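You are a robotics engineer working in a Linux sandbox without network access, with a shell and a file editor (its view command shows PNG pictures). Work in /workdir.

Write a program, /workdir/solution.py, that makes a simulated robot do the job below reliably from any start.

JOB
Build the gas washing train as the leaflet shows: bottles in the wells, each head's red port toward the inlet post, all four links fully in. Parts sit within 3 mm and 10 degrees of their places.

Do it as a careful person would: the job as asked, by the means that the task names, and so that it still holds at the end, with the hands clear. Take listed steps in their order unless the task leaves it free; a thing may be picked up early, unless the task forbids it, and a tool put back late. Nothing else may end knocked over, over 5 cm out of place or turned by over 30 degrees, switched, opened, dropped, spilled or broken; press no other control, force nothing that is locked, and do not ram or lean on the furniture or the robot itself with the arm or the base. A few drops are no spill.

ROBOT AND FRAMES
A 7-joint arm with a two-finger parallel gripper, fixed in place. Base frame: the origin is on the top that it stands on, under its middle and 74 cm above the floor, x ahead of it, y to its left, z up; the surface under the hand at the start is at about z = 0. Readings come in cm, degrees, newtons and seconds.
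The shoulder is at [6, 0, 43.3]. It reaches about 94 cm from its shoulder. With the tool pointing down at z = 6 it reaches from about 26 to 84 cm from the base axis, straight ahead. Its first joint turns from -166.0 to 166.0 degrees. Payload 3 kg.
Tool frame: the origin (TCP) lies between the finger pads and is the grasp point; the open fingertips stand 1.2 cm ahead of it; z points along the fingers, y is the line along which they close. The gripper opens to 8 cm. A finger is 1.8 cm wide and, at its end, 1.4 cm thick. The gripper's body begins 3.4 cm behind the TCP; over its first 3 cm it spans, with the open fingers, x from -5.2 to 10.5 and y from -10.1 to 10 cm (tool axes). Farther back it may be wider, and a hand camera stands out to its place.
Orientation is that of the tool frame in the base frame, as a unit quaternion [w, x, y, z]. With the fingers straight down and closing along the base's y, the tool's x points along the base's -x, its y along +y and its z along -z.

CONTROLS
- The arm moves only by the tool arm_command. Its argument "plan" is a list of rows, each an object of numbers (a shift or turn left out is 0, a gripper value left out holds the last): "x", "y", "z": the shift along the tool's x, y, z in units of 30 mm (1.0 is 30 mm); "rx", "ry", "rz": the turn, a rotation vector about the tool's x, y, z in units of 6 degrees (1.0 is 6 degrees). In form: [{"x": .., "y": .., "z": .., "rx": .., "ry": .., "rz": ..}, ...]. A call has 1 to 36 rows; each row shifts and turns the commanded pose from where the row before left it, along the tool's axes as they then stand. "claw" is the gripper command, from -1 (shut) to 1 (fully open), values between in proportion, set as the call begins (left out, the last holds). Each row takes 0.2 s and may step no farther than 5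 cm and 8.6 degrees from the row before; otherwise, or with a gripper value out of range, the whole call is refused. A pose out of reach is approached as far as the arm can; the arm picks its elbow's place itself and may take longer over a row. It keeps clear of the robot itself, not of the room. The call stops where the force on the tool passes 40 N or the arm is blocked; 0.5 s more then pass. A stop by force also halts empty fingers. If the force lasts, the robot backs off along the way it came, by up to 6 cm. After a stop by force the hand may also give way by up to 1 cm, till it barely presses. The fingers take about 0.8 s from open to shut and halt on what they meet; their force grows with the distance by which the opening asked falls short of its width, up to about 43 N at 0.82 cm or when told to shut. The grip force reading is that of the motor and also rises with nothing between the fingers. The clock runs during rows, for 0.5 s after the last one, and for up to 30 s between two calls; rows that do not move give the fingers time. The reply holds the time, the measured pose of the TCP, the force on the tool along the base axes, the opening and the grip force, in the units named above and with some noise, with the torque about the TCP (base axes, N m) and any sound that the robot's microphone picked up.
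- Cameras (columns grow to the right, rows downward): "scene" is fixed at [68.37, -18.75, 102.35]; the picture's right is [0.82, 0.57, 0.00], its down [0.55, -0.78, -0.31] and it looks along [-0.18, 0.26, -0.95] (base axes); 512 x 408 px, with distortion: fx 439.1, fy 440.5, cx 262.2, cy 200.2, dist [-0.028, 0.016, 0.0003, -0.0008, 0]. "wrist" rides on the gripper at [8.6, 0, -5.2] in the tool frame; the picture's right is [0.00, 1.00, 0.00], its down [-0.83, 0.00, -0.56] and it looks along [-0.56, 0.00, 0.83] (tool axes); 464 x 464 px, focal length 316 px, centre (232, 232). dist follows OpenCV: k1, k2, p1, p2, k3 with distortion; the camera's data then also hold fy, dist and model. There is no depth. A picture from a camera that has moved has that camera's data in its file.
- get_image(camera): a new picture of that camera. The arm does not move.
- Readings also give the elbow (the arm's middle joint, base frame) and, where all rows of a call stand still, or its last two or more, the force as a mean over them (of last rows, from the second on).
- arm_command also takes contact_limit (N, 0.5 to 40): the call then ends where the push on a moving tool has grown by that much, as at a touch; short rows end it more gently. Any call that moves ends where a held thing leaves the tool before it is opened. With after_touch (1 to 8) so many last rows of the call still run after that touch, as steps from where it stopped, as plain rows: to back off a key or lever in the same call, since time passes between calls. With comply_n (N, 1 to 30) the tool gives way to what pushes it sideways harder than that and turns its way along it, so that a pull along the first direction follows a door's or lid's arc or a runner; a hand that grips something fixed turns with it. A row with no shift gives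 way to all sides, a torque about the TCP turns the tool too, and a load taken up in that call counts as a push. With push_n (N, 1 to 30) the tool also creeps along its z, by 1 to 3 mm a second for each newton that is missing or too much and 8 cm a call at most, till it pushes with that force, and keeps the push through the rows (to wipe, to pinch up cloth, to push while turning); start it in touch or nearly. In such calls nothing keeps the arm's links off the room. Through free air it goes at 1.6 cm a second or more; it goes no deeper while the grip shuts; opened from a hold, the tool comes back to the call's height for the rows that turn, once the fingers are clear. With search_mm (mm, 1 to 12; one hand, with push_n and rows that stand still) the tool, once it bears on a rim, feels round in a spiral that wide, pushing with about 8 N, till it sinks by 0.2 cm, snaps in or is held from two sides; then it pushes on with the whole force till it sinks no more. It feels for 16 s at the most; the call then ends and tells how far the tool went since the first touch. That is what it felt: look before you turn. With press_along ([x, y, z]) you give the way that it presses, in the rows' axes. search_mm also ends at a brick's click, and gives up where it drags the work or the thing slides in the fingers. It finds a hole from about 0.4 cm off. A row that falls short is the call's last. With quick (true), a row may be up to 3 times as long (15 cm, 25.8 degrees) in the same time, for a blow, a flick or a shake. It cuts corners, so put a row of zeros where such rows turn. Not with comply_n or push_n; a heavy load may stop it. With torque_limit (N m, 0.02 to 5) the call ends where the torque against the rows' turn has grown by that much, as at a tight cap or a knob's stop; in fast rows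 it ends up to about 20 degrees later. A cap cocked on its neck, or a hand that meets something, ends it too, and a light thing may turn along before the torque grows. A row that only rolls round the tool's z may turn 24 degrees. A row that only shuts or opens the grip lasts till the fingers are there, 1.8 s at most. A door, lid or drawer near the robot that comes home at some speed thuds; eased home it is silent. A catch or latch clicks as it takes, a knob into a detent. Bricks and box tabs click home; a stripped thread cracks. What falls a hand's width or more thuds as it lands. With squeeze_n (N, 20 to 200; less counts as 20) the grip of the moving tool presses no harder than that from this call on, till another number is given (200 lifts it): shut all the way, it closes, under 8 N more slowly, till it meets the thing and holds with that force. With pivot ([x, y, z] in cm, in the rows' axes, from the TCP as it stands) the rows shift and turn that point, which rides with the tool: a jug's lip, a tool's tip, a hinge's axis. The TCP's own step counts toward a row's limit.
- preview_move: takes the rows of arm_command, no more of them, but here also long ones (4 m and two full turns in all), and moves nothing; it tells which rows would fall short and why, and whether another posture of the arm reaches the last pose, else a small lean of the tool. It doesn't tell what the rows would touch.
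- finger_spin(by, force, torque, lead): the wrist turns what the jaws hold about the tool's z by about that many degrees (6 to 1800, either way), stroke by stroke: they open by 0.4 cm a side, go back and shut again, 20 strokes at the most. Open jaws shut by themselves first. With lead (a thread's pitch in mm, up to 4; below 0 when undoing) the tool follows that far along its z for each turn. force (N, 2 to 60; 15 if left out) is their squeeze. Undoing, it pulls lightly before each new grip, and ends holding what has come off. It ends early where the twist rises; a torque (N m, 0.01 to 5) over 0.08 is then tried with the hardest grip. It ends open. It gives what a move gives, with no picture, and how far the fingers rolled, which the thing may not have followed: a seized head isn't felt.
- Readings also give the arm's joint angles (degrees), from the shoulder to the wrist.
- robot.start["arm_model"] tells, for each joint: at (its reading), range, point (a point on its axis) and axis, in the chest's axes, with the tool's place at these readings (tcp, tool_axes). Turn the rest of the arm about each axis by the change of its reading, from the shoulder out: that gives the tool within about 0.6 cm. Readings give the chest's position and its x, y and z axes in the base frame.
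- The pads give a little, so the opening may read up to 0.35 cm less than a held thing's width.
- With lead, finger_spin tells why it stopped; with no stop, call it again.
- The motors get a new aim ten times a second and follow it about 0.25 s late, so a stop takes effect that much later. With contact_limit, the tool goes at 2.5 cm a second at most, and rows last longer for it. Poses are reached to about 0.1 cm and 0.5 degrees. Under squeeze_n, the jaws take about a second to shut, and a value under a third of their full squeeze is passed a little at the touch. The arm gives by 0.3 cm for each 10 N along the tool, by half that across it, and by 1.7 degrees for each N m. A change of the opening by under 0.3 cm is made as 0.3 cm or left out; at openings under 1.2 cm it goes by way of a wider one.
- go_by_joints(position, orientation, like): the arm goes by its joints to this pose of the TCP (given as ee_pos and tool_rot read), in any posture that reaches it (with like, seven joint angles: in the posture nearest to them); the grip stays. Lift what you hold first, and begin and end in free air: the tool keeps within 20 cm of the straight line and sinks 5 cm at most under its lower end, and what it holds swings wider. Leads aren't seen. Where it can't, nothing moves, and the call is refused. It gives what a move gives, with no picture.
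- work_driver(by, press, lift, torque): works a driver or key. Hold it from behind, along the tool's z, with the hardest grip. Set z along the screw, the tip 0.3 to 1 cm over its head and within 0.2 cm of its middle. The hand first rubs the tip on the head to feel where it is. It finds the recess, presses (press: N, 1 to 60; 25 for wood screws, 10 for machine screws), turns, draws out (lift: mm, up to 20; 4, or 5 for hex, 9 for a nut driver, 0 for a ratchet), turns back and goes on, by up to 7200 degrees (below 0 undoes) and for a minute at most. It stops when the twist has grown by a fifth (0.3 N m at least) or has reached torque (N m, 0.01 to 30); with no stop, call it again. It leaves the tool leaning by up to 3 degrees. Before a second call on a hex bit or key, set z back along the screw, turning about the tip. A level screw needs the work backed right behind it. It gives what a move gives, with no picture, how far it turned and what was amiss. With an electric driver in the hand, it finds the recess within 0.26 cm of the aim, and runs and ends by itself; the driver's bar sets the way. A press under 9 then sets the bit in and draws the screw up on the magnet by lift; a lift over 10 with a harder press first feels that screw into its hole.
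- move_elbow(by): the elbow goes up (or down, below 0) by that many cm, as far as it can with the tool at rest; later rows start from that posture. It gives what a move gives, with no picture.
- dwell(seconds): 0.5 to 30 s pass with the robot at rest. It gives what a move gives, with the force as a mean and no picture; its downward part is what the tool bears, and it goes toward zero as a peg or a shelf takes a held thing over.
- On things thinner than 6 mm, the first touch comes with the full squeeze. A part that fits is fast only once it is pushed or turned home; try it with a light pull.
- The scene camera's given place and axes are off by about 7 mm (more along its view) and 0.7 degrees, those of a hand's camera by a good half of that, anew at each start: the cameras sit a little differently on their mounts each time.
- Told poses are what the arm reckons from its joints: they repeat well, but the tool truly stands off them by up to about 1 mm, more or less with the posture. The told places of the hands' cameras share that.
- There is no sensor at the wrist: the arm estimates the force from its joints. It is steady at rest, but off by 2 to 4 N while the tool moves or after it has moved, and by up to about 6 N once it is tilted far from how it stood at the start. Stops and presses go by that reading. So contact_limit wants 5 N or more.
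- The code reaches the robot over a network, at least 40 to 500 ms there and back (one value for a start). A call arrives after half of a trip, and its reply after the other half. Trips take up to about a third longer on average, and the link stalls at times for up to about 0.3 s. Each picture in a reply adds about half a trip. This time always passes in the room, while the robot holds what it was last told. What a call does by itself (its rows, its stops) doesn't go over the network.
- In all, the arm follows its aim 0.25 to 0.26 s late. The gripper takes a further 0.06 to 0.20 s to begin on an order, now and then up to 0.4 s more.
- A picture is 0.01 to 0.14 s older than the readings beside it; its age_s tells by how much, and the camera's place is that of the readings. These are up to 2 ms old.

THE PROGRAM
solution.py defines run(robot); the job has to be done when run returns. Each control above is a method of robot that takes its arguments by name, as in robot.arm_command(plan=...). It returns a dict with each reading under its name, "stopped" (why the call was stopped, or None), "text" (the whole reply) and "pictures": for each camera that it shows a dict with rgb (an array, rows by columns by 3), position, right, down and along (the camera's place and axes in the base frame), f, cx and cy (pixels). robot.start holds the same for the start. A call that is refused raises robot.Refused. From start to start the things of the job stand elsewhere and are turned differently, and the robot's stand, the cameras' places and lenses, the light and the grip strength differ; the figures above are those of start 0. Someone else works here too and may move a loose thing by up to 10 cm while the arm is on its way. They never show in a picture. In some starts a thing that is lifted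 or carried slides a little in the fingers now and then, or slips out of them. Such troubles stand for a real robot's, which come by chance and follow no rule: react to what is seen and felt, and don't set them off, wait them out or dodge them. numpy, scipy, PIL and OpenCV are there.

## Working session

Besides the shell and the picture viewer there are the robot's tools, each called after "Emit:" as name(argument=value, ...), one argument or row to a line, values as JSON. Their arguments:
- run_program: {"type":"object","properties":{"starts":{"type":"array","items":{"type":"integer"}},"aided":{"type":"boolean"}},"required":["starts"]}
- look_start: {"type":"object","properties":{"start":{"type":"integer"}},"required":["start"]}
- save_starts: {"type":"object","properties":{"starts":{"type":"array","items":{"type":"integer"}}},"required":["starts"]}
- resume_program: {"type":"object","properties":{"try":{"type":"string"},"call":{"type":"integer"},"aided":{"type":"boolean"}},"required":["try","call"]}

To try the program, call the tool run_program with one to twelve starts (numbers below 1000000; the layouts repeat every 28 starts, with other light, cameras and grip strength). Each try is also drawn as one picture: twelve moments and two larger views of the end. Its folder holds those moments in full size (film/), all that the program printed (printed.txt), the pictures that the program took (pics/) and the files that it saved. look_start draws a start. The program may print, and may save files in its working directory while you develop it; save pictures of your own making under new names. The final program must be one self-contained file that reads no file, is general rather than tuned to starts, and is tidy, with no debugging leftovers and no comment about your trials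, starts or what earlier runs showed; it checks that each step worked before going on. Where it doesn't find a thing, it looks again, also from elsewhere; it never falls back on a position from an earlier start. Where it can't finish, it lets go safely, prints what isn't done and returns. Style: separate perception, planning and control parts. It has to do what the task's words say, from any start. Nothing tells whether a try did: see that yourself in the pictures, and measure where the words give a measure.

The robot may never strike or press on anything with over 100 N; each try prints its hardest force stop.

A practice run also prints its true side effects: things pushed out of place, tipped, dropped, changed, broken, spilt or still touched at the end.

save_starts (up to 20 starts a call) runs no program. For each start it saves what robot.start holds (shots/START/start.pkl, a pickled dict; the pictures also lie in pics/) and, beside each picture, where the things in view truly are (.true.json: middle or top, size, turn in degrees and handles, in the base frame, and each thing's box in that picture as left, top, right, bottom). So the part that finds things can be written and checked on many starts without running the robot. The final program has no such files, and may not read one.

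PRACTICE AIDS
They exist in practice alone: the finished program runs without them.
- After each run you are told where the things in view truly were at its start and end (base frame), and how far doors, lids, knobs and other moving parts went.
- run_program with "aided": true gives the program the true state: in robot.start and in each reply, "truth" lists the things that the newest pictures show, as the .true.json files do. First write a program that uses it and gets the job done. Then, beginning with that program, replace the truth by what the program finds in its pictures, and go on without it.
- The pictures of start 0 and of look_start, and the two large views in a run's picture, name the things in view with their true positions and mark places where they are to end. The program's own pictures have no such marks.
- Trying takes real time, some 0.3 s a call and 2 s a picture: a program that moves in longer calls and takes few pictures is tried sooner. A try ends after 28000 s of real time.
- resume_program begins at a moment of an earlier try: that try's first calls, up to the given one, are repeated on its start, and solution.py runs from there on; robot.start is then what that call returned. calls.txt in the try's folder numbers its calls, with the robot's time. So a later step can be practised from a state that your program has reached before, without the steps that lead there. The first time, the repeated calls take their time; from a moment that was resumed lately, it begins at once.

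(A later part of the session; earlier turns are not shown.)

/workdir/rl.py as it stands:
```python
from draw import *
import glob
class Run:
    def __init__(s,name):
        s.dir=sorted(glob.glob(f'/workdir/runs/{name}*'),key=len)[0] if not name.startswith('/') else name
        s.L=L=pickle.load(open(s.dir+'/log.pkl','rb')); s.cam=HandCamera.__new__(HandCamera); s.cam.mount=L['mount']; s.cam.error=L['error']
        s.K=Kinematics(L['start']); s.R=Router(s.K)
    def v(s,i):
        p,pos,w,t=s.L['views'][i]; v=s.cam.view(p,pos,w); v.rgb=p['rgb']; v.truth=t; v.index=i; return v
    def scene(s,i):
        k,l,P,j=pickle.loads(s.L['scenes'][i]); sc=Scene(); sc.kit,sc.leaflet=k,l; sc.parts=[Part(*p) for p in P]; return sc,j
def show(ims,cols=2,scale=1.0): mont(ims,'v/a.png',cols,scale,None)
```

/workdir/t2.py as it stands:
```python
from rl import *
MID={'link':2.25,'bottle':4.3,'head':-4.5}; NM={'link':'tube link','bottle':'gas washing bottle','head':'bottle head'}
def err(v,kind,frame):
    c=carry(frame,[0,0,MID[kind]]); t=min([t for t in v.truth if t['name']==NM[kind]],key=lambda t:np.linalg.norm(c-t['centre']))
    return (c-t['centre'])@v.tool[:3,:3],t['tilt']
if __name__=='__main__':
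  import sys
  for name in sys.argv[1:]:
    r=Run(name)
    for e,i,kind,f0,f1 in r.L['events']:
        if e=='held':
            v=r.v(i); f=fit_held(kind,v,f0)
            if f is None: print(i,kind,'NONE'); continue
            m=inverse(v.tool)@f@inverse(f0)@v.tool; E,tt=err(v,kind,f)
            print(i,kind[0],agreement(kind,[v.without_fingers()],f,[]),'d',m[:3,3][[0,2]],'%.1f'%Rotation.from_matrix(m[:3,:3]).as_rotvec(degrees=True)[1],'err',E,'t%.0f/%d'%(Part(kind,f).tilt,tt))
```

```bash
cd /workdir && cat > slides.py <<'EOF'
import re,sys,glob,numpy as np
for pat in sys.argv[1:]:
  for f in sorted(glob.glob(f'runs/{pat}*/dev.txt')):
    mv=''
    for l in open(f):
        if ' MOVE ' in l: mv=' '.join(l.split()[3:5])+(' PINCH' if 'PINCH' in l else '')+' '+(re.search(r'w\d.\d lean \S+',l) or [''])[0]
        if 'left the tool' in l: print(f[5:-8],mv,'LEFT',l.split()[:2])
        m=re.search(r'held (v\d+) \[(.*?)\] d \[(.*?)\] rot \[(.*?)\] ERR\[(.*?)\] tt(\d+)',l)
        if 'NONE' in l and 'held' in l: print(f[5:-8],mv,l.strip())
        if m:
            sh,d,r,e=[np.array(m.group(i).split(),float) for i in (2,3,4,5)]
            if np.abs(d).max()>0.2 or np.abs(r).max()>2 or np.abs(e).max()>0.25 or int(m.group(6))%90 not in (0,1,2,88,89): print(f[5:-8],mv,m.group(1),sh,'d',d,'r',r[1],'E',e,'tt',m.group(6))
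EOF
python3 slides.py 015 019 | cut -c1-170
```

```text
015_start0 5 head w3.4 lean 0/0 v44 [0.79 0.39] d [-0.01 -0.04 -0.05] r -4.27 E [ 0.37 -0.07  0.12] tt 0
015_start15 0 link w1.3 lean 0/0 LEFT ['105.1', '#55']
015_start15 2 bottle w3.2 lean 0/0 LEFT ['180.6', '#100']
015_start18 0 link w1.3 lean 0/0 LEFT ['74.6', '#44']
015_start18 1 bottle w3.2 lean 7/15 117.5 #70   held v26 NONE
015_start18 1 bottle w3.2 lean 7/15 120.9 #72   held v27 NONE
015_start18 2 bottle w3.2 lean 15/15 147.0 #88   held v31 NONE
015_start18 2 bottle w3.2 lean 15/15 150.3 #90   held v32 NONE
015_start18 10 bottle w3.2 lean 0/0 v85 [0.82 0.41] d [-0.1  -0.    0.29] r 7.59 E [-0.24  0.06 -0.28] tt 0
015_start18 10 bottle w3.2 lean 0/0 v87 [0.77 0.24] d [-0.    0.   -0.01] r -0.0 E [-0.12 -0.01 -0.21] tt 7
015_start21 3 bottle w3.2 lean 0/0 LEFT ['144.2', '#94']
015_start5 1 bottle w3.2 lean 1/0 139.9 #73   held v25 NONE
015_start5 1 bottle w3.2 lean 1/0 143.2 #75   held v26 NONE
015_start5 2 bottle w3.2 lean 0/0 186.3 #98   held v33 NONE
015_start5 2 bottle w3.2 lean 0/0 v34 [0.6  0.18] d [ 0.1  -0.01  0.83] r 5.0 E [-0.01  0.1  -0.82] tt 90
015_start5 3 bottle w3.2 lean 32/58 v39 [0.81 0.43] d [-0.08  0.    0.03] r 2.86 E [0.06 0.   0.01] tt 0
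019_start10 11 link w4.4 lean 32/58 v77 [0.88 0.  ] d [ 0.02  0.03 -0.15] r 0.49 E [ 0.02 -0.17  0.11] tt 5
019_start10 11 link w4.4 lean 32/58 v78 [0.88 0.  ] d [ 0.03  0.01 -0.02] r 0.0 E [ 0.02 -0.11  0.09] tt 4
019_start14 5 head w3.4 lean 0/0 v43 [0.82 0.35] d [-0.03  0.01  0.23] r -4.58 E [0.21 0.13 0.08] tt 0
019_start14 5 head w3.4 lean 0/0 v44 [0.82 0.29] d [-0.01  0.01  0.01] r -0.0 E [0.23 0.12 0.09] tt 5
019_start14 6 head w3.4 lean 0/0 v48 [0.82 0.25] d [-0.03 -0.01  0.34] r -4.86 E [0.15 0.18 0.13] tt 0
019_start14 6 head w3.4 lean 0/0 v49 [0.82 0.25] d [-0.   -0.    0.01] r -0.0 E [0.14 0.19 0.12] tt 4
019_start14 7 head w3.4 lean 0/0 v53 [0.81 0.31] d [-0.06 -0.04  0.22] r -4.61 E [0.15 0.18 0.14] tt 0
019_start14 7 head w3.4 lean 0/0 v54 [0.81 0.33] d [-0.01 -0.01  0.01] r 0.0 E [0.21 0.19 0.04] tt 4
019_start14 10 link w1.3 lean 0/0 v68 [0.47 0.72] d [-0.01 -0.   -0.  ] r -0.0 E [-0.26 -0.01  0.01] tt 0
019_start6 0 link w1.3 lean 0/0 v18 [0.63 0.78] d [-0.07 -0.    0.65] r -0.98 E [ 0.16 -0.   -0.02] tt 1
```

```bash
cd /workdir && sed -n '/MOVE 0 /,/MOVE 1 /p' runs/019_start6/dev.txt | cut -c1-170; grep -h "held" runs/019_start6/dev.txt | cut -c1-130 | head -12; sed -n '/MOVE 5 /,/MOVE 6 /p' runs/019_start14/dev.txt | cut -c1-170; cat t3.py | head -40; export OMP_NUM_THREADS=1; python3 -c "
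from rl import *
r=Run('019_start14'); print(r.v(43).truth[1])"
```

```text
  54.7 #36 MOVE 0 link (1.99 -6.81 1.00 t0.0 y28.6) PARK (12.00 9.00 1.00 t0.0 y30.0)  w1.3 lean 0/0 cost 1.9 1.6 cpu 11
  71.8 #39   confirm v16 link  [0.82 0.38] d [0.04 0.01 0.  ] (2.04 -6.80 1.00 t0.0 y28.7) ERR[ 0.02 -0.07 -0.01] tt0
  75.6 #41   confirm v17 link  [0.82 0.25] d [0.01 0.   0.  ] (2.04 -6.80 1.00 t0.0 y28.3) ERR[ 0.02 -0.07 -0.01] tt0
  84.9 #48   held v18 [0.63 0.78] d [-0.07 -0.    0.65] rot [ 0.   -0.98 -0.  ] ERR[ 0.16 -0.   -0.02] tt1 w 1.21
  88.3 #50   held v19 [0.63 0.5 ] d [-0. -0.  0.] rot [-0. -0.  0.] ERR[ 0.16  0.03 -0.05] tt0 w 1.21
  95.5 #55   confirm v20 link  [0.82 0.  ] d [-0.08 -0.11  0.  ] (11.92 8.89 1.00 t0.0 y30.7) ERR[ 0.02  0.01 -0.01] tt0
  95.5 #55 MOVE 1 link (-7.39 -9.22 1.00 t0.0 y3.6) PARK (-21.50 -14.50 1.00 t0.0 y0.0)  w1.3 lean 30/30 cost 2.5 2.1 cpu 10
  84.9 #48   held v18 [0.63 0.78] d [-0.07 -0.    0.65] rot [ 0.   -0.98 -0.  ] ERR[ 0.16 -0.   -0.02] tt1 w 1.21
  88.3 #50   held v19 [0.63 0.5 ] d [-0. -0.  0.] rot [-0. -0.  0.] ERR[ 0.16  0.03 -0.05] tt0 w 1.21
 121.4 #67   held v23 [0.62 0.69] d [ 0.02 -0.02 -0.04] rot [ 0.  0. -0.] ERR[-0.11 -0.09  0.07] tt0 w 1.29
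 125.0 #69   held v24 [0.62 0.69] d [ 0.01 -0.01 -0.01] rot [-0.  0. -0.] ERR[-0.08 -0.09  0.07] tt0 w 1.29
 154.4 #86   held v28 [0.79 0.5 ] d [-0.02 -0.05 -0.03] rot [ 0. -0.  0.] ERR[0.1  0.02 0.08] tt0 w 3.12
 157.8 #89   held v29 [0.83 0.35] d [-0.01 -0.04 -0.01] rot [-0.  0. -0.] ERR[ 0.05 -0.06  0.04] tt0 w 3.12
 243.8 #135   held v40 [0.86 0.52] d [-0.03 -0.01 -0.01] rot [ 0. -0.  0.] ERR[ 0.1  -0.04  0.09] tt1 w 3.04
 247.5 #138   held v41 [0.79 0.35] d [-0.02  0.02  0.  ] rot [-0. -0. -0.] ERR[ 0.07 -0.06  0.1 ] tt1 w 3.04
 271.4 #155   held v45 [0.85 0.38] d [-0.02 -0.01 -0.05] rot [-0. -0.  0.] ERR[-0.1   0.07  0.04] tt0 w 3.08
 274.9 #158   held v46 [0.87 0.42] d [-0.01 -0.   -0.  ] rot [ 0. -0. -0.] ERR[-0.07  0.07  0.12] tt0 w 3.08
 311.6 #180   held v50 [0.56 0.67] d [-0.04 -0.03  0.04] rot [ 0.    1.85 -0.  ] ERR[-0.01  0.02 -0.03] tt1 w 3.16
 315.4 #183   held v51 [0.77 0.54] d [-0.04 -0.03 -0.04] rot [-0.   -1.73  0.  ] ERR[ 0.12 -0.01  0.05] tt2 w 3.16
 272.7 #153 MOVE 5 head (23.51 0.07 11.40 t0.0 y10.1) SEAT (11.20 0.00 12.80 t0.0 y0.0)  w3.4 lean 0/0 cost 2.0 0.9 cpu 7
 284.0 #156   confirm v41 head  [0.83 0.66] d [-0.02 -0.04  0.  ] (23.49 0.03 11.40 t0.0 y13.4) ERR[-0.06 -0.1   0.05] tt0
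 287.4 #158   confirm v42 head  [0.83 0.53] d [-0.    0.01  0.  ] (23.49 0.05 11.40 t0.0 y14.4) ERR[-0.06 -0.09  0.05] tt0
 295.2 #164   held v43 [0.82 0.35] d [-0.03  0.01  0.23] rot [-0.   -4.58  0.  ] ERR[0.21 0.13 0.08] tt0 w 3.33
 295.2 #164   confirm v43 bottle  [0.85 0.  ] d [-0.09 -0.01  0.  ] (11.23 -0.03 2.20 t0.0 y118.8) ERR[-0.11 -0.07  0.05] tt0
 295.2 #164   seat at (11.23 -0.03 12.80 t0.0 y0.0)
 300.6 #168   held v44 [0.82 0.29] d [-0.01  0.01  0.01] rot [ 0. -0. -0.] ERR[0.23 0.12 0.09] tt5 w 3.33
 303.6 #170   stop: stopped in row 6: the force on the tool changed by as much as was asked; the commanded pos F [0.8, -0.6, -0.3] w 3.33
 303.6 #170   home True off [0.1  0.07 0.12] F [ 0.8 -0.6 -0.3]
 306.4 #173   confirm v45 head  [0.83 0.66] d [-0.04 -0.05  0.  ] (11.19 -0.08 12.80 t0.0 y-2.2) ERR[-0.05 -0.01  0.05] tt0
 306.4 #173 MOVE 6 head (23.45 -6.13 11.40 t0.0 y-45.8) SEAT (5.60 0.00 12.80 t0.0 y0.0)  w3.4 lean 0/0 cost 1.9 0.8 cpu 9
from t2 import *
import sys
r=Run(sys.argv[1]); ims=[]
ev=[e for e in r.L['events'] if e[0]=='held']
print([(e[1],e[2][0]) for e in ev])
for e,i,kind,f0,f1 in ev:
    if str(i) in sys.argv[2:]:
        v=r.v(i); z=2; im=big(v,z); vv=v.without_fingers()
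        for o in part_outlines(kind,vv,f0,.25,[]):
            for x in o.pixels: cv2.circle(im,tuple(np.rint(x*z+.5).astype(int)),1,(0,0,255),-1)
            for x in v.project(carry(f0,o.points)): cv2.circle(im,tuple(np.rint(x*z+.5).astype(int)),1,(0,255,0),-1)
        ims.append(im[230:928,170:760])
if ims: show(ims,3)
{'name': 'bottle head', 'centre': [78.0, -3.6, 6.9], 'size': [3.4, 3.4, 9.0], 'yaw': 25.0, 'tilt': 0, 'foot_top_z': [2.4, 11.4]}
```

```bash
cd /workdir && wc -l src/*.py && cat src/a1_model.py src/a2_solids.py
```

```text
   146 src/a1_model.py
   172 src/a2_solids.py
   184 src/b1_view.py
   157 src/b2_fit.py
   402 src/b3_parts.py
   124 src/c1_kin.py
    59 src/c2_world.py
    94 src/c3_path.py
   265 src/c4_grasp.py
   223 src/c5_plan.py
   104 src/d1_arm.py
   210 src/d2_look.py
   229 src/d3_work.py
  2369 total
"""Builds the gas washing train: bottles into the wells, heads onto the bottles, links into the ports.

Lengths are in cm, angles in degrees, poses are 4 x 4 matrices in the base frame.
The file has four parts: the model of the kit, perception, planning and control.
"""
import copy
import functools
import itertools
from dataclasses import dataclass, replace

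import cv2
import numpy as np
from scipy.ndimage import correlate1d, map_coordinates
from scipy.optimize import least_squares
from scipy.spatial.transform import Rotation

# ======================================================================================
# Model: frames and the dimensions of the kit
# ======================================================================================

UP = np.array([0.0, 0.0, 1.0])
STAGES = ("bottle", "head", "link")

# Kit frame: on the table under the second well, x along the wells away from the inlet post.
BOARD_TOP, BOARD_MIDDLE, BOARD_HALF = 1.0, (0.0, -3.0), (31.0, 14.5)
BLOCK_TOP, BLOCK_HALF = 5.2, (13.6, 3.3)
POST_X, WELL_X, WELL_FLOOR, WELL_RADIUS = -11.2, (-5.6, 0.0, 5.6, 11.2), 2.2, 1.73
TRAIN_TOP, PORT_OFFSET, PORT_DEPTH = 12.8, 0.9, 1.2
STRIP_Y, STRIP_TOP, STRIP_HALF = -12.5, 2.15, (14.2, 1.1)
STRIP_HOLES, STRIP_HOLE_RADIUS = (-12.7, -8.9, -5.5, -1.7, 1.7, 5.5, 8.9, 12.7), 0.35
RACK_X, RACK_Y, RACK_TOP, RACK_HALF = 23.5, (-12.3, -6.1, 0.1, 6.3), 9.4, (2.3, 12.2)

# Bottle frame: in the middle of its foot, z toward the mouth.
BOTTLE_RADIUS, BOTTLE_HEIGHT, BAND_RADIUS, BAND_Z, BAND_WIDTH = 1.6, 8.6, 1.62, 7.65, 0.6
# Head frame: in the middle of its top face, z up, the red port toward -x.
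HEAD_RADIUS, HEAD_HEIGHT, HEAD_LENGTH, RED_RADIUS, PORT_RADIUS = 1.7, 2.0, 9.0, 0.73, 0.45
PLUG_RADIUS, PLUG_END, TUBE_RADIUS = 1.3, 3.3, 0.25
# Link frame: midway between the tips of its legs, x along the bridge, z toward the blue grip.
LEG_X, LEG_RADIUS, LEG_LENGTH = 1.9, 0.3, 2.9
GRIP_Z, GRIP_HALF, GRIP_ROUNDING = 3.6, np.array([1.06, 0.64, 0.89]), 0.16

# The leaflet leans backward. Its frame: in the middle of its lower edge, y toward its back.
LEAFLET_WIDTH, LEAFLET_LENGTH, LEAFLET_SLOPE, LEAFLET_HEIGHT = 42.0, 29.7, 62.0, 26.5
LEAFLET_PRINTS = ((-15.9, 10.25), (-14.2, 9.65), (-12.5, 8.95), (-10.85, 8.35), (-8.15, 13.6), (-3.15, 11.9),
                  (-1.0, 11.0), (1.15, 10.2), (3.3, 9.4), (10.2, 6.85), (12.6, 6.85), (15.0, 6.85), (17.4, 6.85))


def unit(v):
    v = np.asarray(v, float)
    return v / np.maximum(np.linalg.norm(v, axis=-1, keepdims=True), 1e-9)


def pose(position=(0, 0, 0), axes=None):
    result = np.eye(4)
    result[:3, 3] = position
    if axes is not None:
        result[:3, :3] = axes
    return result


def shift(x=0.0, y=0.0, z=0.0):
    return pose((x, y, z))


def turn(axis, degrees):
    i, j = {"x": (1, 2), "y": (2, 0), "z": (0, 1)}[axis]
    result = np.eye(4)
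    result[i, i] = result[j, j] = np.cos(np.radians(degrees))
    result[j, i] = np.sin(np.radians(degrees))
    result[i, j] = -result[j, i]
    return result


def nudge(six):
    """The pose for a shift and a rotation vector."""
    return pose(six[:3], cv2.Rodrigues(np.radians(np.asarray(six[3:6], float)))[0])


def inverse(frame):
    return pose(-frame[:3, :3].T @ frame[:3, 3], frame[:3, :3].T)


def carry(frame, points):
    """Points of a frame, expressed in its parent."""
    return np.asarray(points, float) @ frame[:3, :3].T + frame[:3, 3]


def moved(frames, vectors):
    result = np.array(frames)
    result[..., :3, 3] += vectors
    return result


def frame_along(position, z):
    """A frame with the given z axis and a level y axis."""
    z = unit(z)
    y = np.cross(UP, z)
    y = unit(y) if np.linalg.norm(y) > 1e-4 else np.array([0.0, 1.0, 0.0])
    return pose(position, np.c_[np.cross(y, z), y, z])


def angle_between(a, b):
    return np.degrees(np.arccos(np.clip(unit(a) @ unit(b), -1, 1)))


def pose_gap(a, b):
    """Distance and angle between two poses."""
    cosine = (np.trace(a[:3, :3].T @ b[:3, :3]) - 1) / 2
    return np.linalg.norm(a[:3, 3] - b[:3, 3]), np.degrees(np.arccos(np.clip(cosine, -1, 1)))


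def heading(vector):
    return np.degrees(np.arctan2(vector[1], vector[0]))


def circle(radius, count=32, centre=(0, 0, 0)):
    angles = np.linspace(0, 2 * np.pi, count, endpoint=False)
    return np.c_[radius * np.cos(angles), radius * np.sin(angles), np.zeros(count)] + centre


@dataclass(eq=False)
class Part:
    kind: str
    pose: np.ndarray
    level: bool = False  # it is known to stand or lie on something level
    seated: bool = False
    moves: int = 0

    @property
    def mark(self):
        """The middle of its coloured feature."""
        return carry(self.pose, [0, 0, {"bottle": BAND_Z, "head": 0.0, "link": GRIP_Z}[self.kind]])

    @property
    def tilt(self):
        return angle_between(self.pose[:3, 2], UP)

    @property
    def upright(self):
        return self.tilt < 20


class Trouble(Exception):
    """A step did not work out; the scene has to be looked at again."""


@dataclass
class Solid:
    """A box, or a cylinder round its frame's z axis. Upright parts can stand in a holed one."""
    frame: np.ndarray
    half: np.ndarray
    round: bool = False
    holed: bool = False
    floor: bool = False

    def distance(self, points):
        local = np.abs((points - self.frame[:3, 3]) @ self.frame[:3, :3])
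        if self.round:
            excess = np.stack([np.hypot(local[..., 0], local[..., 1]), local[..., 2]], -1) - self.half[1:]
        else:
            excess = local - self.half
        return np.linalg.norm(np.maximum(excess, 0), axis=-1) + np.minimum(excess.max(-1), 0)

    def hides(self, eye, points):
        """Which points it hides from the eye."""
        half = self.half * ([0.9, 0.9, 1] if self.round else 1) - 0.08
        start = (eye - self.frame[:3, 3]) @ self.frame[:3, :3]
        way = (points - eye) @ self.frame[:3, :3] + 1e-9
        first, second = (-half - start) / way, (half - start) / way
        enter, leave = np.minimum(first, second).max(-1), np.maximum(first, second).min(-1)
        return (enter < leave) & (enter > 0) & (enter < 1 - 0.3 / np.linalg.norm(way, axis=-1))

    def surface(self, spacing):
        """Points on its surface."""
        steps = [np.linspace(-h, h, int(np.ceil(2 * h / spacing)) + 1) for h in self.half]
        if self.round:
            count = max(6, int(2 * np.pi * self.half[0] / spacing))
            rings = [circle(self.half[0], count, (0, 0, z)) for z in steps[2]]
            return carry(self.frame, np.concatenate(rings + [[[0, 0, -self.half[2]], [0, 0, self.half[2]]]]))
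        grid = np.stack(np.meshgrid(*steps), -1).reshape(-1, 3)
        return carry(self.frame, grid[(np.abs(grid) > self.half - 1e-6).any(1)])


def box(frame, x, y, z, **marks):
    """The box that spans the ranges x, y and z of a frame."""
    spans = np.array([x, y, z], float)
    return Solid(frame @ pose(spans.mean(1)), np.abs(spans[:, 1] - spans[:, 0]) / 2, **marks)


def cylinder(frame, x, y, z, radius, **marks):
    return Solid(frame @ shift(x, y, np.mean(z)), np.array([radius, radius, abs(z[1] - z[0]) / 2]), True, **marks)


def span(middle, half):
    return middle - half, middle + half


def part_solids(kind, frame):
    if kind == "bottle":
        return [cylinder(frame, 0, 0, (0, BOTTLE_HEIGHT), BOTTLE_RADIUS, holed=True)]
    if kind == "head":
        return [cylinder(frame, 0, 0, (-HEAD_HEIGHT, 0), HEAD_RADIUS, holed=True),
                cylinder(frame, 0, 0, (-PLUG_END, -HEAD_HEIGHT), PLUG_RADIUS),
                cylinder(frame, -PORT_OFFSET, 0, (-HEAD_LENGTH, -PLUG_END), TUBE_RADIUS)]
    legs = [cylinder(frame, x, 0, (0, GRIP_Z), LEG_RADIUS) for x in (-LEG_X, LEG_X)]
    bridge = box(frame, span(0, LEG_X), span(0, LEG_RADIUS), span(GRIP_Z, LEG_RADIUS))
    return legs + [bridge, Solid(frame @ shift(z=GRIP_Z), GRIP_HALF)]


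def stand_solids():
    base = np.eye(4)
    return [box(base, (-22, 14.5), (-13.5, 23), (6.3, 10.3)), cylinder(base, 3, 0, (0, 7), 10.0),
            cylinder(base, 5, 0, (10, 24), 8.5), cylinder(base, 6, 0, (24, 50), 8.0),
            cylinder(base, -17, 18, (10, 140), 4.5)]


def kit_solids(kit):
    rack_y = np.mean(RACK_Y)
    sides = [box(kit, span(RACK_X, RACK_HALF[0]), span(rack_y + s * (RACK_HALF[1] - 0.3), 0.3), (1, RACK_TOP))
             for s in (-1, 1)]
    return sides + [
        box(kit, (-200, 200), (-200, 200), (-50, 0), floor=True),
        box(kit, span(BOARD_MIDDLE[0], BOARD_HALF[0]), span(BOARD_MIDDLE[1], BOARD_HALF[1]), (-1, BOARD_TOP),
            floor=True),
        box(kit, span(0, BLOCK_HALF[0]), span(0, BLOCK_HALF[1]), (0, BLOCK_TOP), holed=True),
        box(kit, span(0, STRIP_HALF[0]), span(STRIP_Y, STRIP_HALF[1]), (0, STRIP_TOP), holed=True),
        box(kit, span(RACK_X, RACK_HALF[0]), span(rack_y, RACK_HALF[1]), (RACK_TOP - 0.7, RACK_TOP), holed=True),
        cylinder(kit, POST_X, 0, (BLOCK_TOP, TRAIN_TOP), HEAD_RADIUS, holed=True),
        box(kit, (POST_X - 3.5, POST_X), span(0, 0.6), (6.3, 8.5))]


def under_rack(kit):
    """The room under the rack, which the hand can't get to from above."""
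    return box(kit, span(RACK_X, RACK_HALF[0] - 0.9), span(np.mean(RACK_Y), RACK_HALF[1]), (0, RACK_TOP))


def room_solids(kit):
    """The walls behind and beside the kit and the shelf over the back of the table, each with a wide margin."""
    return [box(kit, (-200, 200), (46, 200), (-50, 200)), box(kit, (62, 200), (-200, 200), (-50, 200)),
            box(kit, (-200, 200), (18, 200), (64, 200))]


def leaflet_solids(leaflet):
    """The sheet, with the room behind it where its prop stands."""
    sheet = leaflet @ turn("x", LEAFLET_SLOPE)
    return [box(sheet, span(0, LEAFLET_WIDTH / 2 + 0.3), (-8, LEAFLET_LENGTH + 0.5), (-17, 0.1))]


class Scene:
    """What is known of the table: the kit's frame, the leaflet's frame and the loose parts."""

    def __init__(self):
        self.kit, self.leaflet, self.parts = None, None, []
        self.suspects = []  # points where something unknown was glimpsed

    def of_kind(self, kind, seated=None):
        return [p for p in self.parts if p.kind == kind and seated in (None, p.seated)]

    def fixtures(self):
        if self.kit is None:
            return stand_solids() + [box(np.eye(4), (-200, 200), (-200, 200), (-1, LEAFLET_HEIGHT))]
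        solids = stand_solids() + room_solids(self.kit) + kit_solids(self.kit)
        if self.leaflet is None:
            return solids + [box(self.kit, (-35, 40), (16, 60), (0, LEAFLET_HEIGHT))]
        return solids + leaflet_solids(self.leaflet)

    def solids(self, without=()):
        loose = [s for p in self.parts if p not in without for s in part_solids(p.kind, p.pose)]
        return self.fixtures() + loose

    def loose_solids(self, without=()):
        solids = [s for p in self.parts if p not in without and not p.seated for s in part_solids(p.kind, p.pose)]
        return solids + [cylinder(np.eye(4), x, y, (0, BOARD_TOP + BOTTLE_HEIGHT), 4.0) for x, y, _ in self.suspects]

    def screens(self, without=()):
        """The solids that can hide a part from the camera."""
        return self.solids(without=[*without, *self.of_kind("bottle"), *self.of_kind("link")])

    def seat(self, kind, index):
        """The pose of a part in the finished train."""
        if kind == "bottle":
            return self.kit @ shift(WELL_X[index], 0, WELL_FLOOR)
        if kind == "head":
            return self.kit @ shift(WELL_X[index], 0, TRAIN_TOP)
        return self.kit @ shift(WELL_X[index] - PORT_OFFSET - LEG_X, 0, TRAIN_TOP - PORT_DEPTH)

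    def seat_of(self, part):
        """The index of the seat that a part is in, or None."""
        for index in range(4):
            seat = self.seat(part.kind, index)
            if np.linalg.norm(part.mark - Part(part.kind, seat).mark) < 0.6 and part.tilt < 10:
                yaw = angle_between(part.pose[:3, 0], seat[:3, 0])
                if {"bottle": 0, "head": yaw, "link": min(yaw, 180 - yaw)}[part.kind] < 9:
                    return index
        return None

    def open_seats(self, kind):
        return sorted(set(range(4)) - {self.seat_of(part) for part in self.of_kind(kind, seated=True)})

    def seated_at(self, kind, index):
        return next(part for part in self.of_kind(kind, seated=True) if self.seat_of(part) == index)

    def head_sites(self):
        """Where a head can stand: in the rack, or on a bottle in a well."""
        rack = [self.kit @ shift(RACK_X, y, RACK_TOP + HEAD_HEIGHT) for y in RACK_Y]
        return rack + [self.seat("head", index) for index in range(4)]

    def missing(self):
        return [kind for kind in STAGES if len(self.of_kind(kind)) < 4]

    def is_near(self, point):
        """Whether a point is on or round the board, where a part may be."""
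        return (np.abs(carry(inverse(self.kit), point)[:2] - BOARD_MIDDLE) < np.add(BOARD_HALF, 20)).all()

    def finished_train(self):
        return [s for kind in STAGES for index in range(4) for s in part_solids(kind, self.seat(kind, index))]
```

```bash
cd /workdir && cat src/c1_kin.py src/c2_world.py src/c3_path.py
```

```text
# ======================================================================================
# Planning: kinematics, collisions, paths, viewpoints and grasps
# ======================================================================================

ARM_LENGTH, WRIST_OFFSET, WRIST_TO_TCP = 71.9, 8.8, 21.0
FINGERS_DOWN = turn("y", 180)
CAMERA_IN_TOOL = pose((8.6, 0, -5.2), np.c_[[0, 1, 0], unit([-0.826, 0, -0.5636]), unit([-0.5636, 0, 0.826])])


class Kinematics:
    """Forward and inverse kinematics for batches of poses, from the robot's own arm model."""

    def __init__(self, start):
        model = start["arm_model"]
        chest = pose(start["chest position"], np.array(start["chest axes"]).T)
        self.zero = np.array(model["at"], float)
        self.low, self.high = np.array(model["range"], float).T
        self.low[3] = max(self.low[3], 26.0)  # the elbow is not to pass its stretched position
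        self.points = carry(chest, model["point"])
        self.axes = unit(np.array(model["axis"]) @ chest[:3, :3].T)
        self.tool = chest @ pose(model["tcp"], Rotation.from_matrix(np.array(model["tool_axes"]).T).as_matrix())
        self.shoulder = self.points[0]
        self.cross = np.array([np.cross(np.eye(3), axis) for axis in self.axes])

    def forward(self, joints):
        """Tool poses, and a point and the direction of each joint's axis."""
        angles = np.radians(np.atleast_2d(joints) - self.zero)
        count = len(angles)
        spin, place = np.tile(np.eye(3), (count, 1, 1)), np.zeros((count, 3))
        points, axes = np.empty((count, 7, 3)), np.empty((count, 7, 3))
        for i, k in enumerate(self.cross):
            points[:, i], axes[:, i] = spin @ self.points[i] + place, spin @ self.axes[i]
            angle = angles[:, i, None, None]
            spin = spin @ (np.eye(3) + np.sin(angle) * k + (1 - np.cos(angle)) * (k @ k))
            place = points[:, i] - spin @ self.points[i]
        tools = np.tile(np.eye(4), (count, 1, 1))
        tools[:, :3, :3] = spin @ self.tool[:3, :3]
        tools[:, :3, 3] = spin @ self.tool[:3, 3] + place
        return tools, points, axes

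    def follow(self, targets, joints, rounds=25, settle=0):
        """Joint angles for the targets, starting at joints, and which targets were reached.

        During the first `settle` rounds the posture also drifts to where it is least strained.
        """
        joints = np.array(joints, float)
        for step in range(rounds + 1):
            tools, points, axes = self.forward(joints)
            spin = Rotation.from_matrix(targets[:, :3, :3] @ tools[:, :3, :3].transpose(0, 2, 1)).as_rotvec()
            error = np.c_[targets[:, :3, 3] - tools[:, :3, 3], 30 * spin]
            size = np.linalg.norm(error, axis=1)
            if step == rounds or (step >= settle and size.max() < 0.02):
                break
            lever = np.cross(axes, tools[:, None, :3, 3] - points)
            jacobian = np.concatenate([lever, 30 * axes], 2).transpose(0, 2, 1)
            drift = -0.1 * np.clip(self.strain_slope(joints), -1.5, 1.5) * (step < settle)
            error -= (jacobian @ drift[..., None])[..., 0]
            damping = (0.3 + 0.8 * size)[:, None, None] * np.eye(6)
            push = np.linalg.solve(jacobian @ jacobian.transpose(0, 2, 1) + damping, error[..., None])
            change = (jacobian.transpose(0, 2, 1) @ push)[..., 0] + drift
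            change *= np.minimum(1, 0.4 / (np.abs(change).max(1, keepdims=True) + 1e-9))
            joints = np.clip(joints + np.degrees(change), self.low + 3, self.high - 3)
        return joints, size < 0.1

    def strain_terms(self, joints):
        near_limit = np.maximum(0, 1 - np.minimum(joints - self.low, self.high - joints) / 25) ** 2
        far = (joints / 100) ** 2
        return near_limit + far * [0, 0, 1.0, 0, 0.3, 0, 0] + far ** 2 * [0.3, 0, 3.0, 0, 0, 0, 0]

    def strain_slope(self, joints):
        return (self.strain_terms(joints + 0.5) - self.strain_terms(joints - 0.5)) * 57.3

    def strain(self, joints):
        return self.strain_terms(joints).sum(-1)

    def spare_reach(self, tools):
        """How much farther the wrist could get from the shoulder than each tool pose needs."""
        along = tools[:, :3, 2]
        wrist = tools[:, :3, 3] - WRIST_TO_TCP * along - self.shoulder
        ahead = (wrist * along).sum(1)
        return ARM_LENGTH - np.hypot(ahead, np.linalg.norm(wrist - ahead[:, None] * along, axis=1) - WRIST_OFFSET)

    def seeds(self, targets, swivel, twist, lap):
        """First guesses for the targets, with the elbow swivelled and the forearm twisted so far."""
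        bearing = np.degrees(np.arctan2(*(targets[:, :2, 3] - self.shoulder[:2]).T[::-1]))
        joints = np.tile([0.0, 25.0, swivel, 120.0, twist, 30.0, 0.0], (len(targets), 1))
        joints[:, 0] = bearing - 0.7 * swivel
        tools = self.forward(joints)[0]
        across = np.einsum("nij,ni->nj", tools[:, :3, :2], targets[:, :3, 0])
        sense = np.sign(self.axes[6] @ self.tool[:3, 2])
        middle = (self.low[6] + self.high[6]) / 2 + lap
        roll = (sense * np.degrees(np.arctan2(across[:, 1], across[:, 0])) - middle + 180) % 360 - 180 + middle
        joints[:, 6] = roll
        return np.clip(joints, self.low + 5, self.high - 5)

    def postures(self, targets, thorough=True):
        """For each target a list of postures that reach it, the least strained first."""
        targets = np.asarray(targets)
        result = [[] for _ in targets]
        usual = [(0, 0), (0, 75), (0, -75)]
        unusual = [(side * swivel, twist) for side in (-1, 1) for swivel in (35, 75) for twist in (-130, -60, 60, 130)]
        for bends in (usual, unusual) if thorough else (usual,):
            wanted = [i for i, found in enumerate(result) if not found]
            if not wanted:
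                break
            seeds = [self.seeds(targets[wanted], *bend, lap) for bend in bends for lap in (-45, 45)]
            joints, reached = self.follow(np.tile(targets[wanted], (len(seeds), 1, 1)), np.concatenate(seeds), 50, 26)
            joints, reached = joints.reshape(len(seeds), -1, 7), reached.reshape(len(seeds), -1)
            for column, i in enumerate(wanted):
                for q in sorted(joints[reached[:, column], column], key=self.strain):
                    if all(np.abs(q - other).max() > 25 for other in result[i]):
                        result[i].append(q)
        return result

    def arm_balls(self, joints):
        """Centres and radii of balls that cover the elbow, the forearm and the wrist."""
        _, points, axes = self.forward(joints)
        elbow, wrist, across = points[:, 3], points[:, 5], axes[:, 5]
        behind = wrist - 10 * axes[:, 4]
        centres = [elbow, 0.65 * elbow + 0.35 * behind, 0.3 * elbow + 0.7 * behind, behind,
                   wrist + 4 * across, wrist - 4 * across, behind + 5 * across, behind - 5 * across]
        return np.stack(centres, 1), np.array([11.0, 10.0, 8.5, 7.0, 7.0, 7.0, 6.5, 6.5])




def finger_balls(side, opening):
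    """Clusters (centres, radius) of balls in the tool frame that cover a finger with a small margin."""
    here, inner = np.eye(4), side * opening / 2
    pad = box(here, span(0, 0.9), (inner, inner + side * 1.4), (-0.6, 1.2))
    knuckle = box(here, span(0, 1.0), (inner + side * 0.9, inner + side * 2.0), (-1.5, -0.9))
    root = box(here, span(0, 1.05), (inner + side * 0.9, inner + side * 2.6), (-3.4, -2.0))
    return [(pad.surface(0.6), 0.05), (np.r_[knuckle.surface(1.1), root.surface(1.1)], 0.15)]


def body_balls():
    """The same for the gripper's body, its camera and the wrist's flange."""
    here, clusters = np.eye(4), []
    for y in (-6.35, 0, 6.35):
        clusters += [(box(here, span(0, 1.3), span(y, 3.15), (-5.5, -4.1)).surface(1.3), 0.95),
                     (box(here, span(0, 1.5), span(y, 2.75), (-9.5, -7.3)).surface(1.9), 1.5)]
    camera = shift(9.35, 0, -6.45) @ turn("y", -34)
    return clusters + [(box(camera, span(0, 1.3), span(0, 1.3), span(0, 1.15)).surface(1.3), 0.25),
                       (np.linspace((3.5, 0, -8.8), (7.5, 0, -7.2), 4), 0.9),
                       (box(here, (-5.25, -3.0), span(0, 1.5), (-8.0, -4.3)).surface(1.3), 0.25),
                       (box(here, span(0, 1.8), span(0, 8.0), (-12.6, -12.5)).surface(2.0), 2.2),
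                       (np.linspace((0, 0, -14), (0, 0, -26), 5), 5.2)]


BODY_BALLS, FINGER_BALLS = body_balls(), {side: finger_balls(side, 0) for side in (-1, 1)}


def hand_balls(opening):
    return finger_balls(-1, opening) + finger_balls(1, opening) + BODY_BALLS


def load_balls(kind, in_hand):
    """A cluster of balls in the tool frame that covers a part held at the pose in_hand."""
    return [(np.concatenate([solid.surface(0.9) for solid in part_solids(kind, in_hand)]), 0.1)]


def tool_clearance(solids, tools, clusters, enough=3.0, hopeless=-0.3):
    """For each tool pose the least distance of the balls from the solids, exact between `hopeless` and `enough`."""
    tools = np.asarray(tools).reshape(-1, 4, 4)
    spins, places = tools[:, :3, :3].transpose(0, 2, 1), tools[:, None, :3, 3]
    middles = np.array([centres.mean(0) for centres, _ in clusters])
    reaches = np.array([np.linalg.norm(centres - centres.mean(0), axis=1).max() + r for centres, r in clusters])
    middles, result = middles @ spins + places, np.zeros(len(tools)) + enough
    for solid in solids:
        bounds = solid.distance(middles) - reaches
        for index in np.flatnonzero((bounds < result[:, None]).any(0)):
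            near = np.flatnonzero((bounds[:, index] < result) & (result > hopeless))
            centres, radius = clusters[index]
            result[near] = np.minimum(result[near], solid.distance(centres @ spins[near] + places[near]).min(1) - radius)
    return result


def hand_clearance(solids, tools, openings, enough, hopeless):
    """The same for the empty hand, with an opening for each pose."""
    for side, balls in FINGER_BALLS.items():
        slid = moved(tools, side * openings[:, None] / 2 * tools[:, :3, 1])
        enough = tool_clearance(solids, slid, balls, enough, hopeless)
    return tool_clearance(solids, tools, BODY_BALLS, enough, hopeless)
def outward(tools):
    """The level direction away from the robot."""
    return unit(tools[..., :3, 3] * [1, 1, 0])


def lifted(tools, height, slant=0.0):
    """Poses that much higher, and by `slant` cm farther out for each cm."""
    return moved(tools, height * (UP + np.asarray(slant)[..., None] * outward(tools)))


def over_loose_parts(solids):
    """The solids, and a layer as high as a standing bottle: one may have been put anywhere."""
    return solids + [box(np.eye(4), (-200, 200), (-200, 200), (-10, BOARD_TOP + BOTTLE_HEIGHT - 0.6))]


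class Router:
    """Finds clear postures and paths for the hand, with whatever it holds."""

    def __init__(self, kinematics):
        self.kinematics = kinematics
        self.shunned = []  # postures that the arm could not get to

    def is_shunned(self, joints):
        return any(np.abs(joints - other).max() < 20 for other in self.shunned)

    def arm_clearance(self, solids, joints):
        centres, radii = self.kinematics.arm_balls(joints)
        return np.min([(solid.distance(centres) - radii).min(1) for solid in solids], axis=0)

    def swing_is_clear(self, solids, first, last, balls):
        """Whether the way keeps a margin; it may be narrower near ends that are themselves in a tight spot."""
        share = np.linspace(0, 1, int(np.abs(last - first).max() / 1.5) + 3)
        joints, travel = first + share[:, None] * (last - first), np.abs(last - first).max() * share

        def keeps(room, margin, slack, gain):
            ramp = np.minimum(room[0] + gain * travel, room[-1] + gain * travel[::-1]) - slack
            return bool((room >= np.minimum(margin, ramp)).all())

        return (keeps(self.arm_clearance(solids, joints), 0.6, 0.8, 0.03)
                and keeps(tool_clearance(solids, self.kinematics.forward(joints)[0], balls), 1.6, 0.15, 0.06))

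    def raised(self, joints, height, share=0.0):
        """A posture with the tool turned as before, at least that high, and by a share nearer to easy reach."""
        tool = self.kinematics.forward(joints)[0][0]
        for pull in share * (np.linalg.norm(tool[:2, 3]) - 52) + np.array([0, 4, -6, 10, -14]):
            target = moved(tool, UP * max(height - tool[2, 3], 3) - pull * outward(tool))
            result, reached = self.kinematics.follow(target[None], joints[None], 40)
            if reached[0]:
                return result[0]
        return joints

    def detours(self, first, last):
        yield [last]
        for height, share in ((20, 0), (28, 0), (28, 0.7), (38, 0), (38, 1), (48, 0.5)):
            start, end = self.raised(first, height, share), self.raised(last, height, share)
            yield from ([start, last], [end, last], [start, end, last])
        start, end, random = self.raised(first, 34, 0.8), self.raised(last, 34, 0.8), np.random.default_rng(0)
        for spread in np.linspace(0, 1, 16):
            hub = (start + end) / 2 * [1, 0, 0, 0, spread, 0, 1] + [0, -10, 0, 115, 0, 65, 0]
            hub += spread * random.uniform(-1, 1, 7) * [40, 15, 20, 15, 40, 40, 60]
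            yield [start, np.clip(hub, self.kinematics.low + 8, self.kinematics.high - 8), end, last]

    def routes(self, solids, first, last, balls):
        """Lists of postures to swing through on a clear way from first to last, the simplest first."""
        solids = over_loose_parts(solids)
        for stops in self.detours(first, last):
            if all(self.swing_is_clear(solids, a, b, balls) for a, b in zip([first] + stops, stops)):
                yield stops

    def has_route(self, solids, first, last, balls):
        return not self.is_shunned(last) and any(self.routes(solids, first, last, balls))

    def viewpoints(self, solids, joints, balls, sights, facings):
        """Postures for those of the sights (eye, target, cost) that are clear and in reach, the best first."""
        tools = np.array([camera_tool(eye, target, facing) for eye, target, _ in sights for facing in facings])
        costs = np.repeat([cost for _, _, cost in sights], len(facings)) + (1 + tools[:, 2, 2])
        clear = np.flatnonzero(tool_clearance(over_loose_parts(solids), tools, balls) > 1.7)
        clear = clear[np.argsort(costs[clear])]
        for first in range(0, len(clear), 36):
            batch = clear[first:first + 36]
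            options = [(costs[index] + self.kinematics.strain(q) + np.abs(q - joints).max() / 150, q)
                       for index, postures in zip(batch, self.kinematics.postures(tools[batch], thorough=False))
                       for q in postures]
            options.sort(key=lambda option: option[0])
            yield from (q for _, q in options if self.arm_clearance(solids, q)[0] > 0.6 and not self.is_shunned(q))


def camera_tool(eye, target, facing):
    """The tool pose that puts the hand's camera at eye, aimed at target, the fingers toward `facing`."""
    along = unit(np.subtract(target, eye))
    right = unit(np.cross(turn("z", facing)[:3, 0] + 0.3 * UP, along))
    return pose(eye, np.c_[right, np.cross(along, right), along]) @ inverse(CAMERA_IN_TOOL)
```

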